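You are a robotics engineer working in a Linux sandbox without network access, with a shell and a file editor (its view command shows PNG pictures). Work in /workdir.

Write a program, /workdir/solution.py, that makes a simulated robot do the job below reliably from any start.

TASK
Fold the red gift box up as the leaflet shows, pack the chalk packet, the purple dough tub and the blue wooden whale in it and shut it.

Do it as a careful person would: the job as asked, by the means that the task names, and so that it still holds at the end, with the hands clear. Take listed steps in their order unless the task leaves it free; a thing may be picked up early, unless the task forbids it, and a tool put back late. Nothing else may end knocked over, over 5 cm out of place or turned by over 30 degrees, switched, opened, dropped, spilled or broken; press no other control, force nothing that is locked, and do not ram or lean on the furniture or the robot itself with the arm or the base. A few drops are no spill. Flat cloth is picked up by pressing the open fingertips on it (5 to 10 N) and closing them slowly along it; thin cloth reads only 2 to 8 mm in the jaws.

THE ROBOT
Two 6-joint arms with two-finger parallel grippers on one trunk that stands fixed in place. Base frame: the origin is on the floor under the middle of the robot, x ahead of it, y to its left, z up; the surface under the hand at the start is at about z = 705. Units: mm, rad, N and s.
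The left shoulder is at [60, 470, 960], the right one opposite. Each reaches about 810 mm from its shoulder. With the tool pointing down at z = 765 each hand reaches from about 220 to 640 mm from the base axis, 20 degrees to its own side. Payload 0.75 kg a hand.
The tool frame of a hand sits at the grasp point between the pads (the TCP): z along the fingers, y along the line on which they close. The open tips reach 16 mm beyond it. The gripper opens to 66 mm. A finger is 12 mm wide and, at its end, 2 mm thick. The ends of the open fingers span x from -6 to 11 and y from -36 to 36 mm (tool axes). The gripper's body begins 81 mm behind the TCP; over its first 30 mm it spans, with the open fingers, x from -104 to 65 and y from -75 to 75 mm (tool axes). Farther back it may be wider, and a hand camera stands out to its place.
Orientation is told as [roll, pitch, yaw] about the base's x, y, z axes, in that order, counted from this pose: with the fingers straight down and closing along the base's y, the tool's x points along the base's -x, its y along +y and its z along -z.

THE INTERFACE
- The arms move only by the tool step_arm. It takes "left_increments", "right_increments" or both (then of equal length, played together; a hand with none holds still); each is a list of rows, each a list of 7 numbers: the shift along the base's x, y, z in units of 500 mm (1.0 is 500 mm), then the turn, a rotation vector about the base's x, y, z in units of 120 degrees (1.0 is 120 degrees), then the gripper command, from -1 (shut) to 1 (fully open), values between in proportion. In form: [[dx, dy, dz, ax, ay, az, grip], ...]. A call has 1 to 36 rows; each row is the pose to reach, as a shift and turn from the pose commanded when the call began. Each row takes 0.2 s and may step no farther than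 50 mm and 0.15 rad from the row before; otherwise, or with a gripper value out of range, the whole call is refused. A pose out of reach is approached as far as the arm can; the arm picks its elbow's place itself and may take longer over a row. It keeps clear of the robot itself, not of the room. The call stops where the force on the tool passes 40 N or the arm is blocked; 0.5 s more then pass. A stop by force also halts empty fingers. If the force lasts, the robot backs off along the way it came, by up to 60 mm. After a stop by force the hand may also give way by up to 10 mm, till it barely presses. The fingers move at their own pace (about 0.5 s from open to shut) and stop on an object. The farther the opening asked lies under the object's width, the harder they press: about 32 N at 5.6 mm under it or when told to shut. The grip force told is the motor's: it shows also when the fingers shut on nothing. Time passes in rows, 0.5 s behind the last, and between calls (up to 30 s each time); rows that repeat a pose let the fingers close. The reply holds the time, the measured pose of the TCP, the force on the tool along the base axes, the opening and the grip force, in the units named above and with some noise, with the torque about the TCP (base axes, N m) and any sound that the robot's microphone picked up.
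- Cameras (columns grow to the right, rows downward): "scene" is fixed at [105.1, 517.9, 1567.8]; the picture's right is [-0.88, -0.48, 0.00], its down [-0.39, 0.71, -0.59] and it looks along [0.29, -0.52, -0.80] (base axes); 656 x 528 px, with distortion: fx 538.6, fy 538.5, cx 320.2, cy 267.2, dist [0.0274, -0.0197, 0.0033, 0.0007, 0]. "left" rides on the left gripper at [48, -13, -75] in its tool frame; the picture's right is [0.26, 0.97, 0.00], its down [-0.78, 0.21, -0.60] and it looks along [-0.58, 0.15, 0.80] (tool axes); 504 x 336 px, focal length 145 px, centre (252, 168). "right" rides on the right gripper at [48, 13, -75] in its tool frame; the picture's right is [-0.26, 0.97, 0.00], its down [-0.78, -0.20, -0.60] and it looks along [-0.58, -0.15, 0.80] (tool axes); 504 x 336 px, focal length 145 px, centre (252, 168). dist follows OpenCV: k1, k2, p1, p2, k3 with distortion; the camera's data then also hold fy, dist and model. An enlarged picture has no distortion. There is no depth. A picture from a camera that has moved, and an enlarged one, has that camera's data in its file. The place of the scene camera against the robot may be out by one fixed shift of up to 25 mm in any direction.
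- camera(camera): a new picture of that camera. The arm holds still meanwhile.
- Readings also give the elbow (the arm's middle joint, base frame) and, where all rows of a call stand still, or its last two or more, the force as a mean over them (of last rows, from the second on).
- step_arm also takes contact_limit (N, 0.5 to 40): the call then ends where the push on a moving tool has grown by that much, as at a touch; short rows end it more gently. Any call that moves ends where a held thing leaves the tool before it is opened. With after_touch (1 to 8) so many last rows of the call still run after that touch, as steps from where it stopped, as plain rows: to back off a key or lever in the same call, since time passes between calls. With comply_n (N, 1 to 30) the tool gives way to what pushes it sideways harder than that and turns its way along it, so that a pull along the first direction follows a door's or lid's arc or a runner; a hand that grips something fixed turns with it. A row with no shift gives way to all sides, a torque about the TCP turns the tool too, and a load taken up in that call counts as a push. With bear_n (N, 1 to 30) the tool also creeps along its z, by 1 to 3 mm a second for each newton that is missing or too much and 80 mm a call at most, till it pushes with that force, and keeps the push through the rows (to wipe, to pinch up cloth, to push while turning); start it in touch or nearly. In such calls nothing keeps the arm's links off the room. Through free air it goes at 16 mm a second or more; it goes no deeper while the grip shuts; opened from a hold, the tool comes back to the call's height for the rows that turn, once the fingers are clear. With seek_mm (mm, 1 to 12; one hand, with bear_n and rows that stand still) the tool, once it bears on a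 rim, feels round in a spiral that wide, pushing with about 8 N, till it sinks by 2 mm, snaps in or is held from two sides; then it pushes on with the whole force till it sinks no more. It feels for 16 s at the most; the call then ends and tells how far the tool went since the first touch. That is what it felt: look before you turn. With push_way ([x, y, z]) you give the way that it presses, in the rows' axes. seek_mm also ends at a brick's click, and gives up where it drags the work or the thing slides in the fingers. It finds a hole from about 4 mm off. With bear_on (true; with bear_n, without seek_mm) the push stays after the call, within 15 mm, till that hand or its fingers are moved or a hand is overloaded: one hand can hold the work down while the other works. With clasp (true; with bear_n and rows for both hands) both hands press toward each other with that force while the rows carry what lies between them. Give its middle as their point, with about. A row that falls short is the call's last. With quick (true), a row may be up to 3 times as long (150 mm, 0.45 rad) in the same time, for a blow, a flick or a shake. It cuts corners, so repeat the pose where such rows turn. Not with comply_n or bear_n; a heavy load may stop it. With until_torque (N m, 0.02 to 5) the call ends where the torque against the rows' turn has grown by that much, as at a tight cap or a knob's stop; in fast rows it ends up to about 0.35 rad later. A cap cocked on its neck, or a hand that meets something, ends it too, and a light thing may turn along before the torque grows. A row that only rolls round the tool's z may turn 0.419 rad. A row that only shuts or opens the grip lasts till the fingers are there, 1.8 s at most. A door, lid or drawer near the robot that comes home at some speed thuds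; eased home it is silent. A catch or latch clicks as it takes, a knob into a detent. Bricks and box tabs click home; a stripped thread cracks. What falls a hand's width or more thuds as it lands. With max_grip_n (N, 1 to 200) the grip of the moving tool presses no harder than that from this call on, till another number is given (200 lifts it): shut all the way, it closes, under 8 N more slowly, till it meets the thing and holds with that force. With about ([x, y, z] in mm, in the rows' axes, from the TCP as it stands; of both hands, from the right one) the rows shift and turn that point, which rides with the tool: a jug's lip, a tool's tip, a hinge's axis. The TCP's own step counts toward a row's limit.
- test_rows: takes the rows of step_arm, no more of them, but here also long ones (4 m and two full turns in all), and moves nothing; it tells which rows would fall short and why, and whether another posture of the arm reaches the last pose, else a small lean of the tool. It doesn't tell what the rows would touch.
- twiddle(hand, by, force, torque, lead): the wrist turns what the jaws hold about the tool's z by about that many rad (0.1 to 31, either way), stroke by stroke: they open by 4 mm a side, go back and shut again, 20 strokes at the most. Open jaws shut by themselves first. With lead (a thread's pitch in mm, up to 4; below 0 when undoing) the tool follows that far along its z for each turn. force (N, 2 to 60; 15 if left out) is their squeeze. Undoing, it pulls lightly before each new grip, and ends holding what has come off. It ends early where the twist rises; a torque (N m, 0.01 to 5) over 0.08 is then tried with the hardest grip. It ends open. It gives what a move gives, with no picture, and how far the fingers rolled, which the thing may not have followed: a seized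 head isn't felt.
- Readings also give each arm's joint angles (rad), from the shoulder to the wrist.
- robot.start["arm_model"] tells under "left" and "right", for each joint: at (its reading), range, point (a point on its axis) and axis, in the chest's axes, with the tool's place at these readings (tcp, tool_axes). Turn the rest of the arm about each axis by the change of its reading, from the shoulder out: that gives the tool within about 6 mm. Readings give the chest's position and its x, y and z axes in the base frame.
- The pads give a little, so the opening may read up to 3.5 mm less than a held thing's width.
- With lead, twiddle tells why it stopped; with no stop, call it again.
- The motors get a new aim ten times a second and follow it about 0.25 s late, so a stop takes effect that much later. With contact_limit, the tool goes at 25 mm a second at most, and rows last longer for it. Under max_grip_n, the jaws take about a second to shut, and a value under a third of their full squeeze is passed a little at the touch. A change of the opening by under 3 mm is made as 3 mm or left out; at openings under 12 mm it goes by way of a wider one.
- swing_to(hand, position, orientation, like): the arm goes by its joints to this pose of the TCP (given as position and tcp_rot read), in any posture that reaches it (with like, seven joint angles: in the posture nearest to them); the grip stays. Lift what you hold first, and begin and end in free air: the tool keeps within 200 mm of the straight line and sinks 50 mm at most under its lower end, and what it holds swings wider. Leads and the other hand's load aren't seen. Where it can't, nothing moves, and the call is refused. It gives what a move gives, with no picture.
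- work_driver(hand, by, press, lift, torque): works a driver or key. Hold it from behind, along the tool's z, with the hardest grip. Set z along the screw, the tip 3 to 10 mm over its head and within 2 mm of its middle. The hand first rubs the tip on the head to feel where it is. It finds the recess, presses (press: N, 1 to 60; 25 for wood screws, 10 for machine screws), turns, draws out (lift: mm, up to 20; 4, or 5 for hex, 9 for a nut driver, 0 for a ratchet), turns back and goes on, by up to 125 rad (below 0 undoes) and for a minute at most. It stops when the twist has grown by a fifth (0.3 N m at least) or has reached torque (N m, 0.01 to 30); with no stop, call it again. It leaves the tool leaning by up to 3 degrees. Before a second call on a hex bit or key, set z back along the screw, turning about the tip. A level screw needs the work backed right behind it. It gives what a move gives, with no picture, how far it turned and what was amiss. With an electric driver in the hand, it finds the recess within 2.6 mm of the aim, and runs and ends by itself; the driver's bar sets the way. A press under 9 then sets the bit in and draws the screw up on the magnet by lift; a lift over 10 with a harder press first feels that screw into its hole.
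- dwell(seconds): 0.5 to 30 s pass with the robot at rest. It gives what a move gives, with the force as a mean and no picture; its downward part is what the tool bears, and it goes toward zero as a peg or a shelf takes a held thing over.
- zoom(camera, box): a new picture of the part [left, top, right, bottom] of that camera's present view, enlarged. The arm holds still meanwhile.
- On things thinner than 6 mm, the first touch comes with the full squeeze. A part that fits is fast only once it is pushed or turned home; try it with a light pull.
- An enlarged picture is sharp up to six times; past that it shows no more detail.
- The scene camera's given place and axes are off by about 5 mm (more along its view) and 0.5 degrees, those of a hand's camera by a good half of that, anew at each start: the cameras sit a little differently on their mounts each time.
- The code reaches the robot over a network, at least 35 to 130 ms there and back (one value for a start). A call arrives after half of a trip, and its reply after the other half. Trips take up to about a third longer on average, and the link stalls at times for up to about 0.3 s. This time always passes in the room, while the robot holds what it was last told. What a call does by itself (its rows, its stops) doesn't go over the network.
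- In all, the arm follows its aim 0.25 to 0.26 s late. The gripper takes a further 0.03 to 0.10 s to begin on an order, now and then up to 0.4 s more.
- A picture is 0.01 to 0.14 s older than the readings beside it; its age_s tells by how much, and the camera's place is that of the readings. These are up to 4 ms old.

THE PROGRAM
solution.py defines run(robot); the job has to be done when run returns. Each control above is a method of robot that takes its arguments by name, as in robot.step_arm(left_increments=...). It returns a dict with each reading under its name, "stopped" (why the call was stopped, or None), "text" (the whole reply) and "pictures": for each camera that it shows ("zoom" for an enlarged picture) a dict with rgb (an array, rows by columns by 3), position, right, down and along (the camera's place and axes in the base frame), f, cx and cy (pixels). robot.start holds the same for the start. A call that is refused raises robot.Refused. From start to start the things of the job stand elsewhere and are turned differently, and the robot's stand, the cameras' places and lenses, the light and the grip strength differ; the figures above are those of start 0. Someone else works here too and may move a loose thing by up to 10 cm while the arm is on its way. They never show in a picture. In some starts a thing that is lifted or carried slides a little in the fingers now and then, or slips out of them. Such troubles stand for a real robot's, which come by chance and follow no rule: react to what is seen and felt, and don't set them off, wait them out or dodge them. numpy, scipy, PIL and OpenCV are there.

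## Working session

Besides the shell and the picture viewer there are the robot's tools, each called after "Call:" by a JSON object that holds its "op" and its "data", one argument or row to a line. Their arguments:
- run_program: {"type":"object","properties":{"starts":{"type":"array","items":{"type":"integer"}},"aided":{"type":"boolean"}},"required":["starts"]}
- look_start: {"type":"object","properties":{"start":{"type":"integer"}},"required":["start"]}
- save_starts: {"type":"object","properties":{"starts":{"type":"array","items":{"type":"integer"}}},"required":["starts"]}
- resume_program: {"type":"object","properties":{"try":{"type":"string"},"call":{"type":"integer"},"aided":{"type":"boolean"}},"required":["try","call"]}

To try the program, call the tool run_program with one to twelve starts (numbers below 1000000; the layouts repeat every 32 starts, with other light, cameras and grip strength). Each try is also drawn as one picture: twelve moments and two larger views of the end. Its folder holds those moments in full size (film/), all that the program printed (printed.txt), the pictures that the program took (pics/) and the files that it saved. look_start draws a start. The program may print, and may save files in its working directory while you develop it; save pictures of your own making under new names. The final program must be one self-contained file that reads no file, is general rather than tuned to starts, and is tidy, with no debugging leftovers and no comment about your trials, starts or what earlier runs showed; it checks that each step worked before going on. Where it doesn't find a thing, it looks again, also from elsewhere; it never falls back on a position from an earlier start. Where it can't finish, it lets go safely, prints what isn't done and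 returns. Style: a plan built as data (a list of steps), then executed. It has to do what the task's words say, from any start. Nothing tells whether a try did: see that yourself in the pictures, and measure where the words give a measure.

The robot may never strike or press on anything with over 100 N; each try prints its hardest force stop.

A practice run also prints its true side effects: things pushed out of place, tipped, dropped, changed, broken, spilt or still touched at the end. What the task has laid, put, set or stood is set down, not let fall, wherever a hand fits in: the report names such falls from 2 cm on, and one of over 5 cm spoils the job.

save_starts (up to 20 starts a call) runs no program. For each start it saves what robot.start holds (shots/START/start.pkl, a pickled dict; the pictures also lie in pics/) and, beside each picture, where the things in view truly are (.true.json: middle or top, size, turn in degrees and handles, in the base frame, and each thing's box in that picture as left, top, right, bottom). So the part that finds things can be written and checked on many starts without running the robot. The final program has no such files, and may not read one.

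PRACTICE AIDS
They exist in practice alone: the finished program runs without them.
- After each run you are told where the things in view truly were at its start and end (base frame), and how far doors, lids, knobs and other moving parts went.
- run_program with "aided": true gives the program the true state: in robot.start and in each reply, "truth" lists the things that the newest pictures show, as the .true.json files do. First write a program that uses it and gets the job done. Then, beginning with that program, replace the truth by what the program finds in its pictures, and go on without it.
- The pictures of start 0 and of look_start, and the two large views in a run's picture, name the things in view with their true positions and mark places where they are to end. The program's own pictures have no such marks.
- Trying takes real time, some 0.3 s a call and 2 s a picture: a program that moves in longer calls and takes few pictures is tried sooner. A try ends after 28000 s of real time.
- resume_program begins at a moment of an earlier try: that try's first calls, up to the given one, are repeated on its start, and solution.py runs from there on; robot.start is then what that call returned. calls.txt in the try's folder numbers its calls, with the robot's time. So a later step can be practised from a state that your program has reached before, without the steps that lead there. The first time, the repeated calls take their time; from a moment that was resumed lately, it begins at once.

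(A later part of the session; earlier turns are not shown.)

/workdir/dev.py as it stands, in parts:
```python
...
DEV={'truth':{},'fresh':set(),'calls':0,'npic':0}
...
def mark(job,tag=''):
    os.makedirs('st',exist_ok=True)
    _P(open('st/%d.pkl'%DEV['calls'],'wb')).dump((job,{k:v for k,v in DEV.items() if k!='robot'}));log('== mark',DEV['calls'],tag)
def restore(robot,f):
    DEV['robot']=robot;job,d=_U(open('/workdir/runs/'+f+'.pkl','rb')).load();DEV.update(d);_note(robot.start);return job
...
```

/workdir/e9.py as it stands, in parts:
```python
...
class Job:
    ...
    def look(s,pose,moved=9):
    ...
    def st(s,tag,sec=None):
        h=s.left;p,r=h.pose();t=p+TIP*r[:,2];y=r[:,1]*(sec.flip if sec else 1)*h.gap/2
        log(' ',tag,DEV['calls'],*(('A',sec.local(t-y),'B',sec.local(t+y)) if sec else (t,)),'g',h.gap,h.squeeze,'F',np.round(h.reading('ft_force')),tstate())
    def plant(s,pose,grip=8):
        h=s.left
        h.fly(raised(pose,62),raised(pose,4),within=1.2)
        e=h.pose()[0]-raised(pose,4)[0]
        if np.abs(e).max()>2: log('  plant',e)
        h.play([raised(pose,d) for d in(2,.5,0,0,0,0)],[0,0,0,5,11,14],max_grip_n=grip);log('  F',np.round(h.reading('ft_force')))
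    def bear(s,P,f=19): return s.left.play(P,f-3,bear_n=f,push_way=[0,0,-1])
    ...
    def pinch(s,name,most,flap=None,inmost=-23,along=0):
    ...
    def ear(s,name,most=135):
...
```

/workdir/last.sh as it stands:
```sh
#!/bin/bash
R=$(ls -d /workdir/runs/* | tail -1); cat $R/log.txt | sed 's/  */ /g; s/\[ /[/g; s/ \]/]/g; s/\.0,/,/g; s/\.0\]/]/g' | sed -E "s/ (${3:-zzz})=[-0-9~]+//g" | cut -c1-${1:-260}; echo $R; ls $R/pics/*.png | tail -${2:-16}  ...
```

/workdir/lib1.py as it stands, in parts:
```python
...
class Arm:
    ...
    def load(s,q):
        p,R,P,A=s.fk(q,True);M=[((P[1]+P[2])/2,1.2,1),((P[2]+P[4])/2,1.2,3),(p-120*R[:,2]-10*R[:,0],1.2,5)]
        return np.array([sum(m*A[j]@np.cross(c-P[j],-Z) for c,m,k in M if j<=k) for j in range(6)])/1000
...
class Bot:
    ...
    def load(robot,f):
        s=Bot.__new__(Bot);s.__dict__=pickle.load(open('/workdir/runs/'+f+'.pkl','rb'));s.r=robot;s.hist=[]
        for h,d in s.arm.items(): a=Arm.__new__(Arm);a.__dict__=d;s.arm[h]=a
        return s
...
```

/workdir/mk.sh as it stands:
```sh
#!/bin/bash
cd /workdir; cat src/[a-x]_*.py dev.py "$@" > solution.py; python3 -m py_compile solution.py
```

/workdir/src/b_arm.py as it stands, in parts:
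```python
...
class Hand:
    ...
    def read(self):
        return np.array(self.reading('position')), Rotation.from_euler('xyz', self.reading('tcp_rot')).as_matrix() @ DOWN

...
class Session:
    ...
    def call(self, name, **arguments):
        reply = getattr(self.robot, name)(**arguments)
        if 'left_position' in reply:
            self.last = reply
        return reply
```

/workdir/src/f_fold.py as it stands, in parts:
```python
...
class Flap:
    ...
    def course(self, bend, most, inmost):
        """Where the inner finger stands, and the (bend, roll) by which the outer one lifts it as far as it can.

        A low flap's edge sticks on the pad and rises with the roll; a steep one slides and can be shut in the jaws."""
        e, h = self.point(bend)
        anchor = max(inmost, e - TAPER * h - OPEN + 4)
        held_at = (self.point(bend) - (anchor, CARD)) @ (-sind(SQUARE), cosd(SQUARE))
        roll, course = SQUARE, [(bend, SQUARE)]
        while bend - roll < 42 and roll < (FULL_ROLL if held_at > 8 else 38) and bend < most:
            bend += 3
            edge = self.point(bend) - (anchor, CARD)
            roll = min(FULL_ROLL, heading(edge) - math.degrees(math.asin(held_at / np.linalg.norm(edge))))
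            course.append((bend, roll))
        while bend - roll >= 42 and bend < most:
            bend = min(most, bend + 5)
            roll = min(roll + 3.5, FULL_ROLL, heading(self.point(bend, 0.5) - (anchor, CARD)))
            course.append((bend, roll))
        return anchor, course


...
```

```bash
cd /workdir && cat dev.py e9.py r.py off.py
```

```text
# ---- development harness
import pickle, os, sys
np.set_printoptions(precision=1,suppress=True,linewidth=200)
_LOG=[]
def log(*a):
    if not _LOG: _LOG.append(open('log.txt','w'))
    print(*a,file=_LOG[0],flush=True)
class _P(pickle.Pickler):
    def persistent_id(s,o):
        if isinstance(o,type) and o.__module__==Session.__module__: return o.__name__
        if o is DEV.get('robot',0): return 'ROBOT'
class _U(pickle.Unpickler):
    def persistent_load(s,n): return DEV['robot'] if n=='ROBOT' else globals()[n]
DEV={'truth':{},'fresh':set(),'calls':0,'npic':0}
def _note(r):
    if r.get('truth'): DEV['fresh']=set()
    for t in r.get('truth',[]) or []:
        k=t['name'].replace('red gift box','').strip() or 'box';DEV['truth'][k]=t;DEV['fresh'].add(k)
def _call(s,name,**kw):
    r=getattr(s.robot,name)(**kw);DEV['calls']+=1;_note(r)
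    if 'left_position' in r:
        s.last={k:v for k,v in r.items() if k not in('pictures','truth')}
        extra=[l for l in r['text'].split('\n') if l.split(':')[0] not in r or 'sound' in l]
        st=r['stopped'] and r['stopped'].replace('the force on the tool ','').split('(the read')[0].replace('the commanded pose is now the measured one','C=M').replace('(left hand): ','').replace('stopped in ','')
        if extra or (st and 'as much as' not in st): log('  call',DEV['calls'],name,st,extra)
    return r
Session.call=_call
def mark(job,tag=''):
    os.makedirs('st',exist_ok=True)
    _P(open('st/%d.pkl'%DEV['calls'],'wb')).dump((job,{k:v for k,v in DEV.items() if k!='robot'}));log('== mark',DEV['calls'],tag)
def restore(robot,f):
    DEV['robot']=robot;job,d=_U(open('/workdir/runs/'+f+'.pkl','rb')).load();DEV.update(d);_note(robot.start);return job
def begin(robot): DEV['robot']=robot;_note(robot.start)
def truebox():
    truth=DEV['truth'];b=truth['box'];c=np.array(b['centre'])
    M={'back wall':(0,76.6),'front wall':(0,-76.6),'right side':(91.5,0),'left side':(-91.5,0)}
    F={'lid':(0,127.6),'lid flap':(0,270.7),'right lid wing':(87,199.3),'left lid wing':(-87,199.3)}
    if all(abs(truth[k]['now'])<2 for k in('lid','back wall') if k in truth): M.update(F)
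    A=[(0,0)];B=[c[:2]]
    for k,v in M.items():
        if k in DEV['fresh']: A+=[v];B+=[truth[k]['pivot'][:2]]
    A=np.array(A)@[1,1j];B=np.array(B)@[1,1j]
    r=np.sum((B-B.mean())*np.conj(A-A.mean()))+5000*np.exp(1j*np.radians(b['yaw']));r/=abs(r);t=B.mean()-r*A.mean()
    return Box([t.real,t.imag,705],turn(Z,np.degrees(np.angle(r))),{k:truth[k]['now'] for k in PANELS if k in truth})
def short(k): return ''.join(w[0] for w in k.split())
def tstate():
    T=DEV['truth'];b=T['box']
    return ' '.join('%s=%.0f'%(short(k),t['now']) for k,t in sorted(T.items()) if k in PANELS and k in DEV['fresh'] and abs(t['now'])>0.9)+' @%d,%d,%d y%d t%d'%(*b['centre'],b['yaw'],b['tilt'])+('' if 'box' in DEV['fresh'] else ' STALE')
def keep(pic,extra=None):
    os.makedirs('looks',exist_ok=True)
    t=truebox() if 'box' in DEV['truth'] else None
    pickle.dump(dict(pic=pic,truth=t and t.__dict__,fresh=set(DEV['fresh']),raw=dict(DEV['truth']),extra=extra),open('looks/%03d.pkl'%DEV['calls'],'wb'))
GRIP=11
class Job:
    def __init__(s,robot):
        s.session=Session(robot);s.left=Hand(s.session,'left');s.right=Hand(s.session,'right');s.bent={};s.lift=0
        s.scene={k:v for k,v in robot.start['pictures']['scene'].items() if k!='rgb'}
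    def zoom(s,P,size=110):
        u,v=project(s.scene,P);return s.session.call('zoom',camera='scene',box=[int(b) for b in(max(0,u-size*.62),max(0,v-size/2),min(656,u+size*.62),min(528,v+size/2))])['pictures']['zoom']
    def calibrate(s,poses):
        h=s.left;arm=h.arm;seen=[];spread=np.radians([1.5,1.5,1.5,2,2.5,2]);pics=[]
        for k,(dx,dy,z,yaw,ld,l) in enumerate(poses):
            h.fly((s.box.origin+[dx,dy,z],tool(yaw,ld,l)));pic=h.picture();keep(pic);pics.append(pic)
            if k==0: arm.mount=find_mount(arm,pics)
            b,_,q=fit_box(s.box,[arm.camera(pic)],[15,15,10,3,3,3] if k<1 else [8,8,5,2,2,2],{})
            p,r=h.pose();seen.append((pic['angles'],(p-b.origin)@b.axes,b.axes.T@r))
            def misfit(x):
                out=[x[:6]/spread];R=turn(Z,x[8]);T=np.array([x[6],x[7],705])
                for a,p,r in seen:
                    P,S=arm.forward(a+x[:6]);out+=[(T+R@p-P)/1.5,log_rot(R@r@S.T)/.006]
                return np.concatenate(out)
            r=least_squares(misfit,np.r_[arm.offsets,s.box.origin[:2],heading(s.box.axes[:,0])],loss='soft_l1');x=r.x
            arm.offsets=x[:6];s.box=Box([x[6],x[7],705],turn(Z,x[8]));h.goal=(*h.pose(),OPEN)
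        log('cal',np.degrees(x[:6]),arm.mount[:3],x[6:],np.abs(r.fun[6:]).mean().round(2),tstate())
    def look(s,pose,moved=9):
        h=s.left;p=np.r_[pose[0][:2],s.box.origin[2]+125]
        a,r,_=h.goal;tip=a+TIP*r[:,2];up=exp_rot(np.cross(r[:,2],-Z)/np.sinc(math.acos(min(1,-r[2,2]))/np.pi))@r
        if a[2]<p[2]-15 or r[2,2]>-.97: h.move((np.r_[tip[:2],max(a[2],p[2])],up,OPEN))
        h.swing(p,pose[1]);pic=h.picture();keep(pic,dict(box=s.box.__dict__,bent=dict(s.bent),off=h.arm.offsets,mount=h.arm.mount))
        prior=Box(s.box.origin,turn(Z,heading(s.box.axes[:,0])),s.box.bends)
        s.box,doubt,q=fit_box(prior,[h.arm.camera(pic)],[moved,moved,2.5,.4,.4,moved/3],s.bent)
        s.bent={k:max(2,v) for k,v in doubt.items()};T=truebox()
        log('look',DEV['calls'],'%.2f'%q,s.box.origin-T.origin,'%.1f'%np.degrees(log_rot(s.box.axes@T.axes.T))[2],*['%s=%.0f~%.0f'%(short(k),s.box.bends[k],v) for k,v in doubt.items()],'|',tstate())
        assert q>.2
        s.box.bends.update({k:T.bends[k] for k in s.bent if k in DEV['fresh']})
    def st(s,tag,sec=None):
        h=s.left;p,r=h.pose();t=p+TIP*r[:,2];y=r[:,1]*(sec.flip if sec else 1)*h.gap/2
        log(' ',tag,DEV['calls'],*(('A',sec.local(t-y),'B',sec.local(t+y)) if sec else (t,)),'g',h.gap,h.squeeze,'F',np.round(h.reading('ft_force')),tstate())
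    def plant(s,pose,grip=8):
        h=s.left
        h.fly(raised(pose,62),raised(pose,4),within=1.2)
        e=h.pose()[0]-raised(pose,4)[0]
        if np.abs(e).max()>2: log('  plant',e)
        h.play([raised(pose,d) for d in(2,.5,0,0,0,0)],[0,0,0,5,11,14],max_grip_n=grip);log('  F',np.round(h.reading('ft_force')))
    def bear(s,P,f=19): return s.left.play(P,f-3,bear_n=f,push_way=[0,0,-1])
    def total(s,name): return s.box.bends[name]+(s.box.bends['inner wall'] if name=='wall top' else 0)
    def pinch(s,name,most,flap=None,inmost=-23,along=0):
        h=s.left;flap=flap or Flap(panel_length(name))
        def plan(flip):
            sec=s.box.section(name,flip,along);bend=s.total(name)+(1 if name=='front wall' else 0)
            a,c=flap.course(bend,most,inmost);r0=-2.4 if bend<5 else SQUARE
            g=flap.jaw_gap(bend,SQUARE,a);n=2+int((OPEN-g)/8)
            P=[sec.pose(a,CARD,r0,OPEN)]*2+[(*sec.pose(a,CARD,r0,max(g,v))[:2],v) for v in [*np.linspace(OPEN,g-8,n+1)[1:],g-8,g-8]]
            for b,r in c[1:]+c[-1:]*2: g=max(CARD,flap.jaw_gap(b,r,a));P+=[(*sec.pose(a,CARD,r,g)[:2],max(0,g-8))]
            return sec,a,c,P
        flip=max((1,-1),key=lambda f:h.arm.margin(plan(f)[3]))
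        s.look(plan(flip)[3][0]);sec,a,c,P=plan(flip)
        log(' pinch',name,round(a,1),np.array(c[-1]),'margin %.2f'%h.arm.margin(P))
        s.plant(P[0],11 if c[0][0]<5 else 8);s.bear(P)
        if DEV.get('pics'): s.zoom(sec.origin)
        s.st('end',sec)
        g=h.gap;here=h.pose();roll=math.degrees(math.asin(flip*here[1][2,1]))
        e0,h0=sec.local(here[0]+TIP*here[1][:,2]-here[1][:,1]*flip*g/2)
        gs=np.linspace(g,OPEN,2+int((OPEN-g)/9));rs=np.linspace(roll,max(roll,15),len(gs))
        h.play([(*sec.pose(e0,h0+3,r,v)[:2],w) for r,v,w in zip([roll,roll,*rs,rs[-1]],[g,g,*gs,OPEN],[h.goal[2]]*3+[*gs])]);s.st('open',sec)
        h.move(raised(h.goal,65))
        n=1+(name=='wall top')
        for k in([name,'inner wall'][:n]): s.box.bends[k]=set_after(c[-1][0]/n);s.bent[k]=10
        return c[-1][0]
    def ear(s,name,most=135):
        h=s.left;plan=lambda f:ear_poses(s.box,name,f,most)
        flip=max((1,-1),key=lambda f:h.arm.margin(plan(f)[0]))
        s.look(plan(flip)[0][0]);P,sec=plan(flip);log(' ear',name,'margin %.2f'%h.arm.margin(P))
        s.plant(P[0])
        s.bear(h.path([P[0],P[0],*P,(None,None,P[-1][2]-4),(None,)],swivel=.08),14);s.st('end')
        d=h.pose()[0]-P[-1][0]+4*Z
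        h.move((P[-1][0]+d,),(None,),*[(p[0]+d,*p[1:]) for p in P[:6:-1]],swivel=.12);s.st('back')
        h.move(raised(h.goal,70));s.box.bends[name]=set_after(most);s.bent[name]=12
def setup(robot):
    begin(robot);j=Job(robot);h=j.left
    j.right.swing(np.array([330,-350,1000.]),DOWN)
    c=DEV['truth']['box']['centre'];h.swing(np.array([c[0],c[1],900.]),DOWN)
    h.picture();j.box=truebox()
    j.calibrate([(0,0,190,0,0,0),(-30,40,130,60,90,20),(40,40,120,100,0,10),(30,-40,110,20,180,20),(0,-20,110,-50,100,30),(-40,40,100,-90,-60,10),(-30,0,80,-20,0,25)])
    mark(j,'cal');return j
def run(robot):
    s=restore(robot,'029_start21/st/213');h=s.left
    def plan(flip):
        sec=s.box.section('front wall',flip);r,t=s.box.frames()['inner wall']
        E=sec.local(r@[0,-185,0]+t);T=E+(11.7,-5.7)
        W=[(T+(12,25),30,66),(T+(6,9),30,66),(T,30,66),((-6,74),30,66),((-29,60),10,66),((-35,42),-10,66),((-28,24),-5,48),((-17,15),0,27),((-9,14),0,10)]
        return sec,[sec.pose(*p,r,g) for p,r,g in W]
    flip=max((1,-1),key=lambda f:h.arm.margin(plan(f)[1]))
    s.look(s.box.section('front wall',flip).pose(-30,0,0,66));sec,P=plan(flip);log(h.arm.margin(P))
    h.fly(raised(P[0],20),P[0],P[1],within=1.5)
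    for p in P[2:]:
        h.move(p,step=4,swivel=.05,max_grip_n=15);s.zoom(sec.point(0,30),130);s.st('p',sec)
    h.move((None,None,0),(None,),(None,),max_grip_n=25);s.zoom(sec.point(0,30),130);s.st('p',sec)
    h.move((None,None,30),(None,),raised((*h.goal[:2],30),70))
    s.box.bends.update({'front wall':90,'wall top':90,'inner wall':90});s.bent.update({k:15 for k in s.bent})
    s.zoom(sec.point(0,30),130);s.st('up');mark(s,'rolled')
import pickle,glob,sys,time
for f in sorted(glob.glob('/workdir/src/[a-x]_*.py')): exec(open(f).read())
np.set_printoptions(precision=1,suppress=True,linewidth=200)
log=print
def ld(f): return pickle.load(open(f,'rb'))
def start(s): return ld(f'/workdir/shots/{s}/start.pkl')
def save(f,im): cv2.imwrite(f,np.ascontiguousarray(im[...,::-1]) if im.ndim==3 else im)
def gam(im,g=1.6): return (255*(im/255.)**(1/g)).astype('u1')
def grid(ims,cols):
    H=max(i.shape[0] for i in ims);W=max(i.shape[1] for i in ims);out=np.zeros((H*((len(ims)+cols-1)//cols),W*cols,3),'u1')
    for k,i in enumerate(ims): out[k//cols*H:k//cols*H+i.shape[0],k%cols*W:k%cols*W+i.shape[1]]=i
    return out
def overlay(box,cam,k=2):
    im=cv2.resize(gam(cam['rgb']),None,fx=k,fy=k,interpolation=cv2.INTER_CUBIC)
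    P,pan,p,n=silhouette(box,cam)
    if len(p):
        off=card_edges(dict(cam,red=redness(cam['rgb'])),p,n,np.full(len(p),3.))
        for u,o in zip(p*k,off): cv2.circle(im,tuple(int(v) for v in u),1,(0,255,0) if abs(o)<1 else (255,255,0) if o==o else (0,0,255),-1)
    return im
def tb(l): d=l['truth'];return Box(d['origin'],d['axes'],d['bends'])
```

```bash
cd /workdir && ./last.sh 260 20; ls runs; ls v | tail -30; cat mont.py
```

```text
look 215 0.67 [12.9 -1. -0.2] -0.2 rs=66~2 ls=64~2 rfe=74~2 lfe=74~2 lbe=65~2 rbe=74~12 wt=11~2 iw=62~2 fw=52~2 | fw=51 iw=62 lbe=65 lfe=74 ls=64 rbe=74 rfe=74 rs=66 @425,336,707 y172 t0
0.6294036035642512
 p 219 A [18. 85.4] B [75.4 118.1] g 66.1 0.0 F [-1. 0. 1.] fw=51 iw=62 lbe=65 lfe=74 ls=64 rbe=74 rfe=74 rs=66 wt=11 @425,336,707 y172 t0
 p 221 A [-4. 77.] B [52.7 109.8] g 65.5 0.1 F [-3. 1. 3.] fw=55 iw=80 lbe=65 lfe=77 ls=65 rbe=74 rfe=75 rs=66 wt=12 @424,333,706 y172 t0
 p 223 A [-33.8 66.3] B [31.2 77.9] g 66.1 0.1 F [-2. -2. 10.] fw=78 iw=82 lbe=65 lfe=114 ls=70 rbe=74 rfe=113 rs=71 wt=12 @426,332,706 y172 t0
 p 225 A [-47.9 55.3] B [17. 43.4] g 66.1 0.2 F [-8. -4. 22.] fw=94 iw=82 lbe=65 lfe=144 ls=84 rbe=74 rfe=142 rs=83 wt=13 @429,335,706 y172 t0
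 call 226 step_arm row 3 passed its limit at 52 N []
 p 227 A [-48.1 55.9] B [12.9 45.3] g 61.9 0.0 F [-2. 1. 4.] fw=93 iw=80 lbe=65 lfe=142 ls=83 rbe=74 rfe=140 rs=83 wt=14 @429,333,706 y172 t0
 call 228 step_arm row 6 passed its limit at 49 N []
 p 229 A [-46.3 55.4] B [7.3 49.4] g 54.0 0.0 F [-0. 1. 3.] fw=93 iw=81 lbe=65 lfe=143 ls=84 rbe=74 rfe=140 rs=84 wt=15 @433,336,706 y173 t0
 call 230 step_arm row 7 passed its limit at 48 N []
 p 231 A [-42.9 55.6] B [2.6 52.] g 45.6 0.0 F [1. 1. 4.] fw=93 iw=83 lbe=65 lfe=142 ls=84 rbe=74 rfe=140 rs=84 wt=13 @435,336,706 y173 t0
 p 233 A [-21. 63.] B [-21. 63.] g 0.0 18.1 F [-2. 2. 2.] fw=78 iw=81 lbe=65 lfe=104 ls=72 rbe=73 rfe=98 rs=74 wt=12 @434,311,706 y170 t0
 up 235 [457.3 390.9 830.6] g 30.0 0.1 F [-1. -1. -1.] fw=52 iw=79 lbe=65 lfe=84 ls=67 rbe=73 rfe=82 rs=70 wt=13 @429,292,707 y171 t0
== mark 235 rolled
/workdir/runs/030_start21
255_left 257_left 261_zoom 263_zoom 265_zoom 267_zoom 269_zoom 272_zoom 274_zoom 276_zoom 278_zoom 003_start2
004_start0
004_start1
005_start7
006_start14
007_start1
008_start1
009_start1
010_start1
011_start18
012_start21
013_start21
014_start21
015_start21
016_start21
017_start21
018_start21
019_start21
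020_start21
021_start21
022_start21
023_start21
024_start21
025_start21
026_start21
027_start21
028_start21
029_start21
030_start21
a.png
b.png
f0.png
f1.png
f10.png
f11.png
f12.png
f13.png
f14.png
f15.png
f16.png
f17.png
f18.png
f19.png
f2.png
f3.png
f4.png
f5.png
f6.png
f7.png
f8.png
f9.png
m0.png
m1.png
import sys
from PIL import Image, ImageDraw
def mont(out,files,cols=2,scale=1.0,gain=1.0):
    ims=[Image.open(f).convert('RGB') for f in files]
    W=int(max(i.width for i in ims)*scale);H=int(max(i.height for i in ims)*scale)
    rows=(len(ims)+cols-1)//cols
    m=Image.new('RGB',(W*cols,H*rows))
    for k,(i,f) in enumerate(zip(ims,files)):
        i=i.resize((int(i.width*scale),int(i.height*scale)),Image.LANCZOS).point(lambda v:min(255,int(255*(v/255)**(1/gain))))
        ImageDraw.Draw(i).text((3,3),f.split('/')[-1],fill=(255,255,0))
        m.paste(i,((k%cols)*W,(k//cols)*H))
    m.save(out)
if __name__=='__main__':
    mont(sys.argv[1],sys.argv[5:],int(sys.argv[2]),float(sys.argv[3]),float(sys.argv[4]))
```

```bash
cd /workdir && python3 mont.py v/a.png 3 0.6 1.4 runs/030_start21/pics/2{61,63,65,67,69,78}_zoom.png; python3 -c "
from PIL import Image
print(Image.open('v/a.png').size)"; ls runs/003_start2 runs/011_start18/pics | head -40; cat shots/21/pics/*scene*.true.json | python3 -c "
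import json,sys
d=json.load(sys.stdin)
for t in (d if isinstance(d,list) else d.get('things',d)): print(t)
" | cut -c1-420 | head -30
```

```text
(1179, 632)
runs/003_start2:
calls.txt
film
film.png
pics
printed.txt
solution.py

runs/011_start18/pics:
000_left.json
000_left.png
000_right.json
000_right.png
000_scene.json
000_scene.png
066_scene.json
066_scene.png
{'name': 'red gift box', 'centre': [464.0, 389.0, 706.0], 'size': [183.0, 153.0, 3.0], 'yaw': 176.0, 'tilt': 0, 'foot_top_z': [705.0, 708.0], 'box': [211, 301, 369, 417]}
{'name': 'chalk packet', 'centre': [569.0, -102.0, 720.0], 'size': [85.0, 50.0, 20.0], 'yaw': -81.0, 'tilt': 0, 'foot_top_z': [710.0, 730.0], 'box': [356, 165, 391, 197]}
{'name': 'red gift box inside', 'top': [464.0, 388.0, 708.0], 'size': [156.0, 116.0], 'yaw': 176.0}
{'name': 'purple dough tub', 'centre': [484.0, -118.0, 725.0], 'size': [49.0, 49.0, 30.0], 'yaw': -86.0, 'tilt': 0, 'foot_top_z': [710.0, 740.0], 'box': [402, 174, 426, 197]}
{'name': 'blue wooden whale', 'centre': [400.0, -109.0, 720.0], 'size': [71.0, 38.0, 20.0], 'yaw': -94.0, 'tilt': 0, 'foot_top_z': [710.0, 730.0], 'box': [435, 188, 462, 216]}
{'name': 'tray of presents', 'centre': [483.0, -108.0, 712.0], 'size': [160.0, 270.0, 14.0], 'yaw': -86.0, 'tilt': 0, 'foot_top_z': [705.0, 719.0], 'box': [338, 161, 485, 232]}
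{'name': 'red gift box lid', 'centre': [451.0, 191.0, 706.0], 'moves': 'turns', 'axis': [-1.0, 0.07, 0.0], 'pivot': [456.0, 262.0, 706.0], 'now': 0.0, 'shut_open': [90.0, 0.0], 'box': [294, 243, 424, 327]}
{'name': 'red gift box right lid wing', 'centre': [344.0, 195.0, 706.0], 'handles': [[328.0, 184.0, 706.0]], 'moves': 'turns', 'axis': [0.07, 1.0, 0.0], 'pivot': [364.0, 196.0, 706.0], 'now': 0.0, 'shut_open': [90.0, 0.0], 'box': [384, 280, 440, 327]}
{'name': 'red gift box back wall', 'centre': [457.0, 287.0, 706.0], 'moves': 'turns', 'axis': [-1.0, 0.07, 0.0], 'pivot': [459.0, 313.0, 706.0], 'now': -0.0, 'shut_open': [90.0, 0.0], 'box': [274, 284, 385, 347]}
{'name': 'red gift box lid flap', 'centre': [444.0, 98.0, 706.0], 'handles': [[443.0, 84.0, 706.0]], 'moves': 'turns', 'axis': [-1.0, 0.07, 0.0], 'pivot': [446.0, 119.0, 706.0], 'now': 0.0, 'shut_open': [90.0, 0.0], 'box': [342, 235, 425, 276]}
{'name': 'red gift box right back ear', 'centre': [341.0, 296.0, 706.0], 'handles': [[343.0, 274.0, 706.0]], 'moves': 'turns', 'axis': [-1.0, 0.07, 0.0], 'pivot': [342.0, 324.0, 706.0], 'now': 0.0, 'shut_open': [90.0, 0.0], 'box': [369, 326, 407, 362]}
{'name': 'red gift box left lid wing', 'centre': [557.0, 180.0, 706.0], 'handles': [[571.0, 167.0, 706.0]], 'moves': 'turns', 'axis': [-0.07, -1.0, 0.0], 'pivot': [538.0, 185.0, 706.0], 'now': 0.0, 'shut_open': [90.0, 0.0], 'box': [291, 242, 337, 284]}
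{'name': 'red gift box left back ear', 'centre': [574.0, 280.0, 706.0], 'handles': [[562.0, 259.0, 706.0]], 'moves': 'turns', 'axis': [-1.0, 0.07, 0.0], 'pivot': [577.0, 308.0, 706.0], 'now': 0.0, 'shut_open': [90.0, 0.0], 'box': [250, 275, 292, 302]}
{'name': 'red gift box right side', 'centre': [348.0, 397.0, 706.0], 'moves': 'turns', 'axis': [0.07, 1.0, 0.0], 'pivot': [373.0, 396.0, 706.0], 'now': 0.0, 'shut_open': [90.0, 0.0], 'box': [312, 349, 397, 434]}
{'name': 'middle birch drawer', 'centre': [481.0, -178.0, 591.0], 'handles': [[300.0, -178.0, 610.0]], 'moves': 'slides', 'axis': [-1.0, 0.0, 0.0], 'now': 0.0, 'shut_open': [0.0, 304.0], 'box': [444, 198, 511, 316]}
{'name': 'blue cylinder block', 'centre': [708.0, -93.0, 724.0], 'size': [34.0, 34.0, 38.0], 'yaw': -73.0, 'tilt': 0, 'foot_top_z': [705.0, 743.0], 'box': [308, 153, 323, 175]}
```

View /workdir/v/a.png

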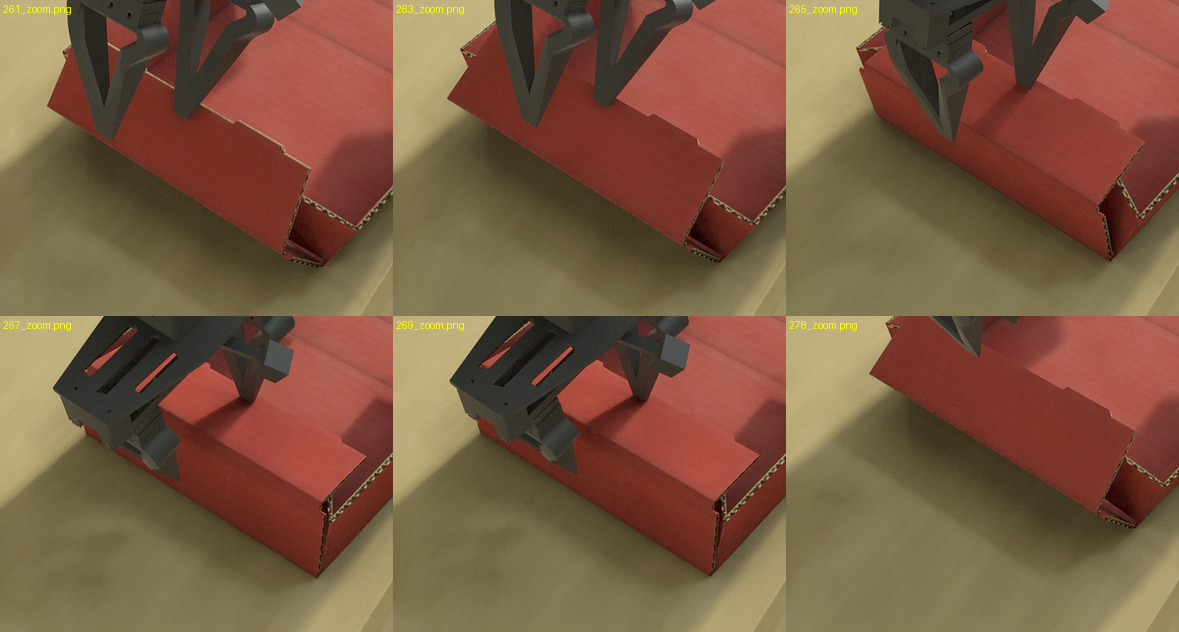

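```bash
cd /workdir && for r in 027 028 029; do echo == $r; grep -E "^ +(end|open|back|pinch|ear)" runs/${r}_start21/log.txt | sed 's/  */ /g; s/\[ /[/g; s/ \]/]/g' | cut -c1-200 | grep -v "^ open" | sed -E 's/ (lbe|rbe)=[-0-9]+//g' ; done | head -70
```

```text
== 027
 pinch left side -10.5 [48. 39.2] margin 0.10
 end 55 A [-1.8 5.7] B [35.1 36.3] g 47.9 0.0 F [-2. 2. 22.] ls=17 rs=69 @470,387,706 y176 t0
 pinch left side -13.6 [79.7 47.] margin 0.08
 end 66 A [-4.7 6.2] B [25.5 39.7] g 45.1 11.1 F [3. -1. 22.] ls=65 rs=69 @465,387,706 y176 t0
 pinch left side -20.7 [140. 47.] margin 0.10
 end 76 A [-12. 7.5] B [-8. 11.] g 5.3 1.3 F [1. -0. 2.] ls=124 rfe=-1 rs=69 @460,387,706 y177 t0
 ear right front ear margin 0.69
 end 88 [403.3 442.7 709.5] g 10.6 10.3 F [1. 2. 15.] ls=66 rfe=134 rs=74 @451,384,706 y171 t0
 back 89 [402.1 462. 710.7] g 46.5 0.0 F [2. -0. -0.] ls=66 rfe=70 rs=70 @445,375,706 y174 t0
 ear left front ear margin 0.37
 end 98 [534.1 413.5 709.5] g 8.7 14.6 F [-2. 1. 14.] lfe=136 ls=67 rfe=70 rs=70 @445,375,706 y174 t0
 back 99 [535.1 430.6 713.3] g 46.5 0.1 F [0. 0. -0.] lfe=71 ls=66 rfe=69 rs=70 @446,363,706 y171 t0
 ear left back ear margin 0.33
 end 108 [519.6 299.6 709.2] g 6.4 0.1 F [1. -2. 13.] lfe=71 ls=68 rs=70 @447,364,706 y171 t0
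 back 109 [514.5 279.2 713.8] g 46.8 0.1 F [-2. 1. 1.] lfe=71 ls=66 rs=70 @445,375,707 y173 t0
 ear right back ear margin 0.68
 end 116 [384. 338.7 709.3] g 10.9 10.8 F [1. -0. 12.] lfe=71 ls=66 rfe=69 rs=70 @444,372,706 y174 t0
 back 117 [379.9 319.4 711.4] g 46.2 0.1 F [-1. 1. 1.] lfe=71 ls=66 rfe=69 rs=69 @437,385,707 y171 t0
== 028
 pinch wall top -4.7 [45. 38.1] margin 0.51
 end 129 A [6.7 5.4] B [46.4 37.6] g 51.2 0.1 F [-0. -2. 5.] iw=4 lfe=71 ls=66 rfe=69 rs=69 wt=3 @438,384,707 y171 t0
 pinch wall top -6.1 [67.2 47.] margin 0.45
 end 140 A [-0.7 5.6] B [34.9 44.] g 52.4 3.1 F [0. 2. 19.] iw=37 lfe=71 ls=66 rfe=69 rs=69 wt=28 @438,384,706 y171 t0
 pinch wall top -11.4 [88.7 47.] margin 0.45
 end 151 A [-9.9 3.9] B [54.4 2.] g 64.4 0.1 F [1. 1. 5.] iw=15 lfe=71 ls=66 rfe=69 rs=69 wt=11 @435,379,706 y172 t0
 pinch wall top -11.4 [88.7 47.] margin 0.45
 end 162 A [-9.5 5.9] B [21.6 36.6] g 43.7 0.5 F [-0. -1. 6.] iw=66 lfe=71 ls=66 rfe=69 rs=69 wt=26 @435,380,706 y172 t0
 pinch wall top -21.8 [186. 47.] margin 0.39
 end 174 A [-21.3 5.2] B [-13.5 13.6] g 11.5 8.4 F [-2. 2. 20.] iw=137 lfe=76 ls=66 rfe=78 rs=69 wt=25 @431,364,707 y172 t0
== 029
 pinch front wall -3.1 [43. 38.9] margin 0.50
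 end 187 A [-0.4 5.9] B [42.7 41.1] g 55.7 10.5 F [-5. -2. 21.] fw=40 iw=81 lfe=72 ls=65 rfe=69 rs=68 wt=18 @428,366,706 y172 t0
 pinch front wall -5.7 [67.8 47.] margin 0.42
 end 197 A [-0.5 8.4] B [35.5 47.5] g 53.2 6.2 F [-5. 2. 19.] fw=64 iw=75 lfe=84 ls=65 rfe=79 rs=68 wt=14 @427,357,706 y173 t0
 pinch front wall -14.3 [102. 47.] margin 0.40
 end 208 A [-5.8 6.3] B [15.8 29.8] g 31.9 0.0 F [-2. 2. 7.] fw=99 iw=57 lfe=125 ls=65 rfe=125 rs=66 wt=12 @425,348,706 y173 t0
```

```bash
cd /workdir && sed -i 's/heading(self.point(bend, 0.5) - (anchor, CARD))/heading(self.point(bend, 0.75) - (anchor, CARD))/' src/f_fold.py && cat > r.py <<'E'
def run(robot):
    s=restore(robot,'027_start21/st/81');h=s.left;DEV['pics']=1
    s.pinch('left side',165,inmost=-48);mark(s,'l')
    s.pinch('right side',165,inmost=-48);mark(s,'r')
    s.look(h.goal)
E
./mk.sh e9.py r.py
```

```text
(no output)
```

Call:
{"op": "resume_program", "data": {
  "try": "027_start21",
  "call": 81,
  "aided": true
}}

```text
start 21: the program crashed; ended at 222 s after 23 calls; force stops 1, the hardest at 40 N; side effects: gift box is still touched; picture: runs/031_start21/film.png
truly, at the start (base frame, mm): red gift box middle [464.0, 389.0, 706.0], turned 176.0 degrees; chalk packet middle [569.0, -102.0, 720.0], turned -81.0 degrees; red gift box inside top [464.0, 388.0, 708.0], turned 176.0 degrees; purple dough tub middle [484.0, -118.0, 725.0], turned -86.0 degrees; blue wooden whale middle [400.0, -109.0, 720.0], turned -94.0 degrees; tray of presents middle [483.0, -108.0, 712.0], turned -86.0 degrees; red gift box lid middle [451.0, 191.0, 706.0], turned to 0.0 degrees (shut 90.0, open 0.0); red gift box right lid wing middle [344.0, 195.0, 706.0], turned to 0.0 degrees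 (shut 90.0, open 0.0); red gift box back wall middle [457.0, 287.0, 706.0], turned to -0.0 degrees (shut 90.0, open 0.0); red gift box lid flap middle [444.0, 98.0, 706.0], turned to 0.0 degrees (shut 90.0, open 0.0); red gift box right back ear middle [341.0, 296.0, 706.0], turned to 0.0 degrees (shut 90.0, open 0.0); red gift box left lid wing middle [557.0, 180.0, 706.0], turned to 0.0 degrees (shut 90.0, open 0.0); red gift box left back ear middle [574.0, 280.0, 706.0], turned to 0.0 degrees (shut 90.0, open 0.0); red gift box right side middle [348.0, 397.0, 706.0], turned to 0.0 degrees (shut 90.0, open 0.0); middle birch drawer middle [481.0, -178.0, 591.0], slid to 0.0 (shut 0.0, open 304.0); blue cylinder block middle [708.0, -93.0, 724.0], turned -73.0 degrees
truly, at the end (base frame, mm): red gift box middle [449.0, 387.0, 801.0], turned 176.0 degrees; chalk packet middle [569.0, -102.0, 720.0], turned -81.0 degrees; red gift box inside top [448.0, 385.0, 803.0], turned 176.0 degrees; purple dough tub middle [484.0, -118.0, 725.0], turned -86.0 degrees; blue wooden whale middle [400.0, -109.0, 720.0], turned -94.0 degrees; red gift box right side middle [349.0, 393.0, 804.0], turned to 78.8 degrees (shut 90.0, open 0.0); red gift box right front ear middle [354.0, 495.0, 806.0], turned to -3.7 degrees (shut 90.0, open 0.0); red gift box right back ear middle [342.0, 291.0, 800.0], turned to -3.6 degrees (shut 90.0, open 0.0); red gift box front wall middle [455.0, 489.0, 804.0], turned to 0.2 degrees (shut 90.0, open 0.0); red gift box back wall middle [443.0, 285.0, 797.0], turned to -3.0 degrees (shut 90.0, open 0.0); red gift box wall top middle [457.0, 518.0, 805.0], turned to -0.0 degrees (shut 90.0, open 0.0); red gift box left side middle [538.0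, 380.0, 848.0], turned to 77.1 degrees (shut 90.0, open 0.0); red gift box inner wall middle [458.0, 546.0, 806.0], turned to -0.0 degrees (shut 90.0, open 0.0); red gift box left front ear middle [544.0, 482.0, 851.0], turned to -0.2 degrees (shut 90.0, open 0.0); red gift box left back ear middle [532.0, 279.0, 845.0], turned to -0.2 degrees (shut 90.0, open 0.0); red gift box right lid wing middle [335.0, 192.0, 763.0], turned to 0.5 degrees (shut 90.0, open 0.0)
truly, parts that move: red gift box lid turns from 90 (shut) to 0 (open) degrees: 0 at the start, -0.3 to 0 on the way, -0.1 at the end; red gift box right lid wing turns from 90 (shut) to 0 (open) degrees: 0 at the start, 0 to 0.5 on the way, 0.5 at the end; red gift box back wall turns from 90 (shut) to 0 (open) degrees: -0 at the start, -3.1 to 0.2 on the way, -3 at the end; red gift box lid flap turns from 90 (shut) to 0 (open) degrees: 0 at the start, 0 to 0 on the way, 0 at the end; red gift box right back ear turns from 90 (shut) to 0 (open) degrees: 0 at the start, -18.4 to 0 on the way, -3.6 at the end; red gift box left lid wing turns from 90 (shut) to 0 (open) degrees: 0 at the start, 0 to 0.1 on the way, 0.1 at the end; red gift box left back ear turns from 90 (shut) to 0 (open) degrees: 0 at the start, -10.2 to 0.2 on the way, -0.2 at the end; red gift box right side turns from 90 (shut) to 0 (open) degrees: 0 at the start, 0 to 143.1 on the way, 78.8 at the end
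Traceback (most recent call last):
  File "solution.py", line 803, in run
    s.look(h.goal)
    ~~~~~~^^^^^^^^
  File "solution.py", line 747, in look
    assert q>.2
           ^^^^
AssertionError
```

```bash
cd /workdir && ./last.sh
```

```text
look 83 0.72 [13.5 0.1 -0.4] -0.3 rs=69~2 ls=67~1 | ls=66 rbe=-1 rfe=-1 rs=69 @454,391,707 y177 t0
 pinch left side -44.4 [165. 47.] margin 0.09
 F [-3. 1. 17.]
 end 90 A [-38. 6.8] B [-29.8 15.9] g 12.3 6.6 F [2. -1. 19.] lbe=-10 lfe=-10 ls=140 rbe=-1 rfe=-1 rs=69 @437,390,706 y178 t0
 open 91 A [-37.2 6.] B [6.4 54.9] g 65.5 0.1 F [-1. -0. 1.] ls=78 rbe=-1 rfe=-1 rs=69 @434,390,706 y178 t0
== mark 92 l
look 95 0.60 [14.7 -1.8 0.7] 0.5 rs=68~1 ls=82~4 | ls=78 rbe=-1 rfe=-1 rs=69 @434,390,706 y178 t0
 pinch right side -46.4 [165. 46.2] margin 0.20
 call 96 step_arm row 5 passed its limit at 40 N []
 plant [-6.1 0.7 37.8]
 F [0. 0. 1.]
 end 99 A [-51.4 3.6] B [-37.9 17.5] g 19.3 6.1 F [-5. 2. 19.] ls=77 rbe=-18 rfe=-18 rs=143 @453,386,706 y177 t0
 open 100 A [-58. 4.3] B [-11.5 50.8] g 65.8 0.1 F [3. -1. -2.] ls=77 rbe=-4 rfe=-4 rs=80 @460,384,708 y177 t1
== mark 101 r
look 104 0.00 [-1.6 3.9 1.2] 1.5 rs=87~9 ls=78~4 | bw=-3 ls=77 rbe=-4 rfe=-4 rs=79 @449,387,801 y176 t13
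/workdir/runs/031_start21
106_left 108_left 116_zoom 122_left 127_zoom 132_left 
```

```bash
cd /workdir && python3 mont.py v/a.png 3 0.7 1.4 runs/031_start21/pics/{116_zoom,122_left,127_zoom,132_left}.png $(ls runs/031_start21/film/* | tail -2); ls runs/031_start21/film
```

```text
00_89s.png
01_95s.png
02_100s.png
03_112s.png
04_119s.png
05_138s.png
06_163s.png
07_174s.png
08_190s.png
09_200s.png
10_214s.png
11_222s.png
```

View /workdir/v/a.png

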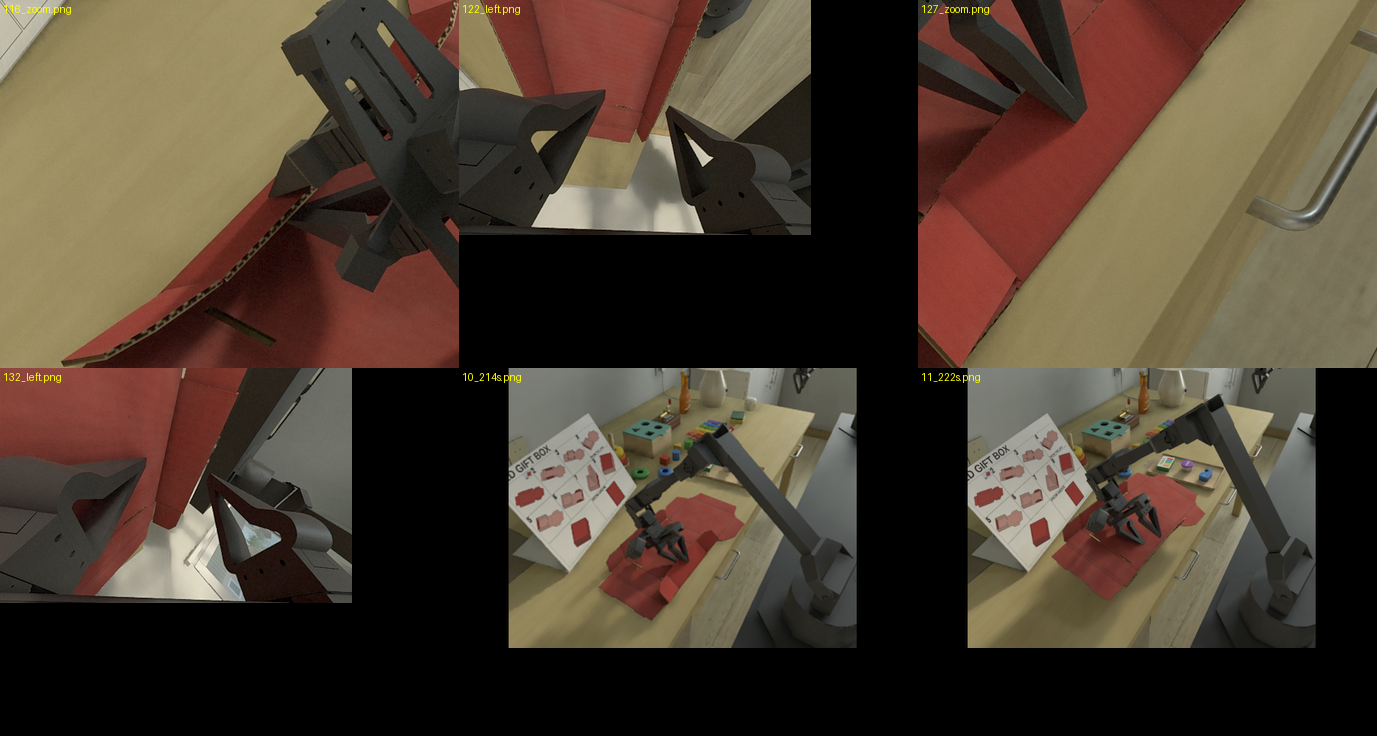

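```bash
cd /workdir && sed -i 's/anchor = max(inmost, e - TAPER \* h - OPEN + 4)/anchor = max(inmost, e - OPEN + 3.5)/' src/f_fold.py && python3 - <<'E'
s=open('e9.py').read()
s=s.replace("s.plant(P[0],11 if c[0][0]<5 else 8);s.bear(P)\n","s.plant(P[0],11 if c[0][0]<5 else DEV.get('grip',8));s.bear(P)\n        if DEV.get('hold'): s.st('pre',sec);s.session.call('dwell',seconds=DEV['hold'])\n")
s=s.replace("def st(s,tag,sec=None):\n        h=s.left;","def st(s,tag,sec=None):\n        h=s.left;tag+=' t%d'%s.session.last['time'];")
open('e9.py','w').write(s)
E
cat > r.py <<'E'
def run(robot):
    s=restore(robot,'027_start21/st/81');h=s.left;DEV['grip']=11
    DEV['hold']=30
    s.pinch('left side',160,inmost=-34);mark(s,'l')
    DEV['hold']=0
    s.pinch('right side',160,inmost=-34);mark(s,'r')
    DEV['grip']=8
    for e in('right front','left front','left back','right back'): s.ear(e+' ear',140)
    mark(s,'ears')
E
./mk.sh e9.py r.py
```

```text
(no output)
```

Call:
{"op": "resume_program", "data": {
  "try": "027_start21",
  "call": 81,
  "aided": true
}}

```text
start 21: the program ran to its end; ended at 330 s after 62 calls; force stops 0; side effects: none; picture: runs/032_start21/film.png
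truly, at the start (base frame, mm): red gift box middle [464.0, 389.0, 706.0], turned 176.0 degrees; chalk packet middle [569.0, -102.0, 720.0], turned -81.0 degrees; red gift box inside top [464.0, 388.0, 708.0], turned 176.0 degrees; purple dough tub middle [484.0, -118.0, 725.0], turned -86.0 degrees; blue wooden whale middle [400.0, -109.0, 720.0], turned -94.0 degrees; tray of presents middle [483.0, -108.0, 712.0], turned -86.0 degrees; red gift box lid middle [451.0, 191.0, 706.0], turned to 0.0 degrees (shut 90.0, open 0.0); red gift box right lid wing middle [344.0, 195.0, 706.0], turned to 0.0 degrees (shut 90.0, open 0.0); red gift box back wall middle [457.0, 287.0, 706.0], turned to -0.0 degrees (shut 90.0, open 0.0); red gift box lid flap middle [444.0, 98.0, 706.0], turned to 0.0 degrees (shut 90.0, open 0.0); red gift box right back ear middle [341.0, 296.0, 706.0], turned to 0.0 degrees (shut 90.0, open 0.0); red gift box left lid wing middle [557.0, 180.0, 706.0], turned to 0.0 degrees (shut 90.0, open 0.0); red gift box left back ear middle [574.0, 280.0, 706.0], turned to 0.0 degrees (shut 90.0, open 0.0); red gift box right side middle [348.0, 397.0, 706.0], turned to 0.0 degrees (shut 90.0, open 0.0); middle birch drawer middle [481.0, -178.0, 591.0], slid to 0.0 (shut 0.0, open 304.0); blue cylinder block middle [708.0, -93.0, 724.0], turned -73.0 degrees
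truly, at the end (base frame, mm): red gift box middle [441.0, 385.0, 707.0], turned 180.0 degrees; chalk packet middle [569.0, -102.0, 720.0], turned -81.0 degrees; red gift box inside top [441.0, 384.0, 708.0], turned 180.0 degrees; purple dough tub middle [484.0, -118.0, 725.0], turned -86.0 degrees; blue wooden whale middle [400.0, -109.0, 720.0], turned -94.0 degrees; red gift box right back ear middle [371.0, 306.0, 738.0], turned to 76.8 degrees (shut 90.0, open 0.0); red gift box back wall middle [441.0, 283.0, 707.0], turned to 0.0 degrees (shut 90.0, open 0.0); red gift box right side middle [344.0, 386.0, 732.0], turned to 77.3 degrees (shut 90.0, open 0.0); red gift box left back ear middle [515.0, 302.0, 739.0], turned to 68.9 degrees (shut 90.0, open 0.0); red gift box lid middle [440.0, 186.0, 707.0], turned to -0.0 degrees (shut 90.0, open 0.0); red gift box right lid wing middle [334.0, 183.0, 707.0], turned to 0.5 degrees (shut 90.0, open 0.0); red gift box right front ear middle [372.0, 467.0, 738.0], turned to 74.5 degrees (shut 90.0, open 0.0); red gift box left side middle [540.0, 385.0, 731.0], turned to 72.1 degrees (shut 90.0, open 0.0); red gift box front wall middle [441.0, 488.0, 707.0], turned to 0.0 degrees (shut 90.0, open 0.0); red gift box left front ear middle [515.0, 469.0, 739.0], turned to 69.3 degrees (shut 90.0, open 0.0); red gift box left lid wing middle [547.0, 183.0, 707.0], turned to 0.1 degrees (shut 90.0, open 0.0)
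truly, parts that move: red gift box lid turns from 90 (shut) to 0 (open) degrees: 0 at the start, -0.1 to 0 on the way, -0 at the end; red gift box right lid wing turns from 90 (shut) to 0 (open) degrees: 0 at the start, 0 to 0.5 on the way, 0.5 at the end; red gift box back wall turns from 90 (shut) to 0 (open) degrees: -0 at the start, -0.2 to 0.2 on the way, 0 at the end; red gift box lid flap turns from 90 (shut) to 0 (open) degrees: 0 at the start, 0 to 0 on the way, 0 at the end; red gift box right back ear turns from 90 (shut) to 0 (open) degrees: 0 at the start, -20 to 141.1 on the way, 76.8 at the end; red gift box left lid wing turns from 90 (shut) to 0 (open) degrees: 0 at the start, 0 to 0.1 on the way, 0.1 at the end; red gift box left back ear turns from 90 (shut) to 0 (open) degrees: 0 at the start, -28.3 to 131.7 on the way, 68.9 at the end; red gift box right side turns from 90 (shut) to 0 (open) degrees: 0 at the start, 0 to 145.3 on the way, 77.3 at the end
```

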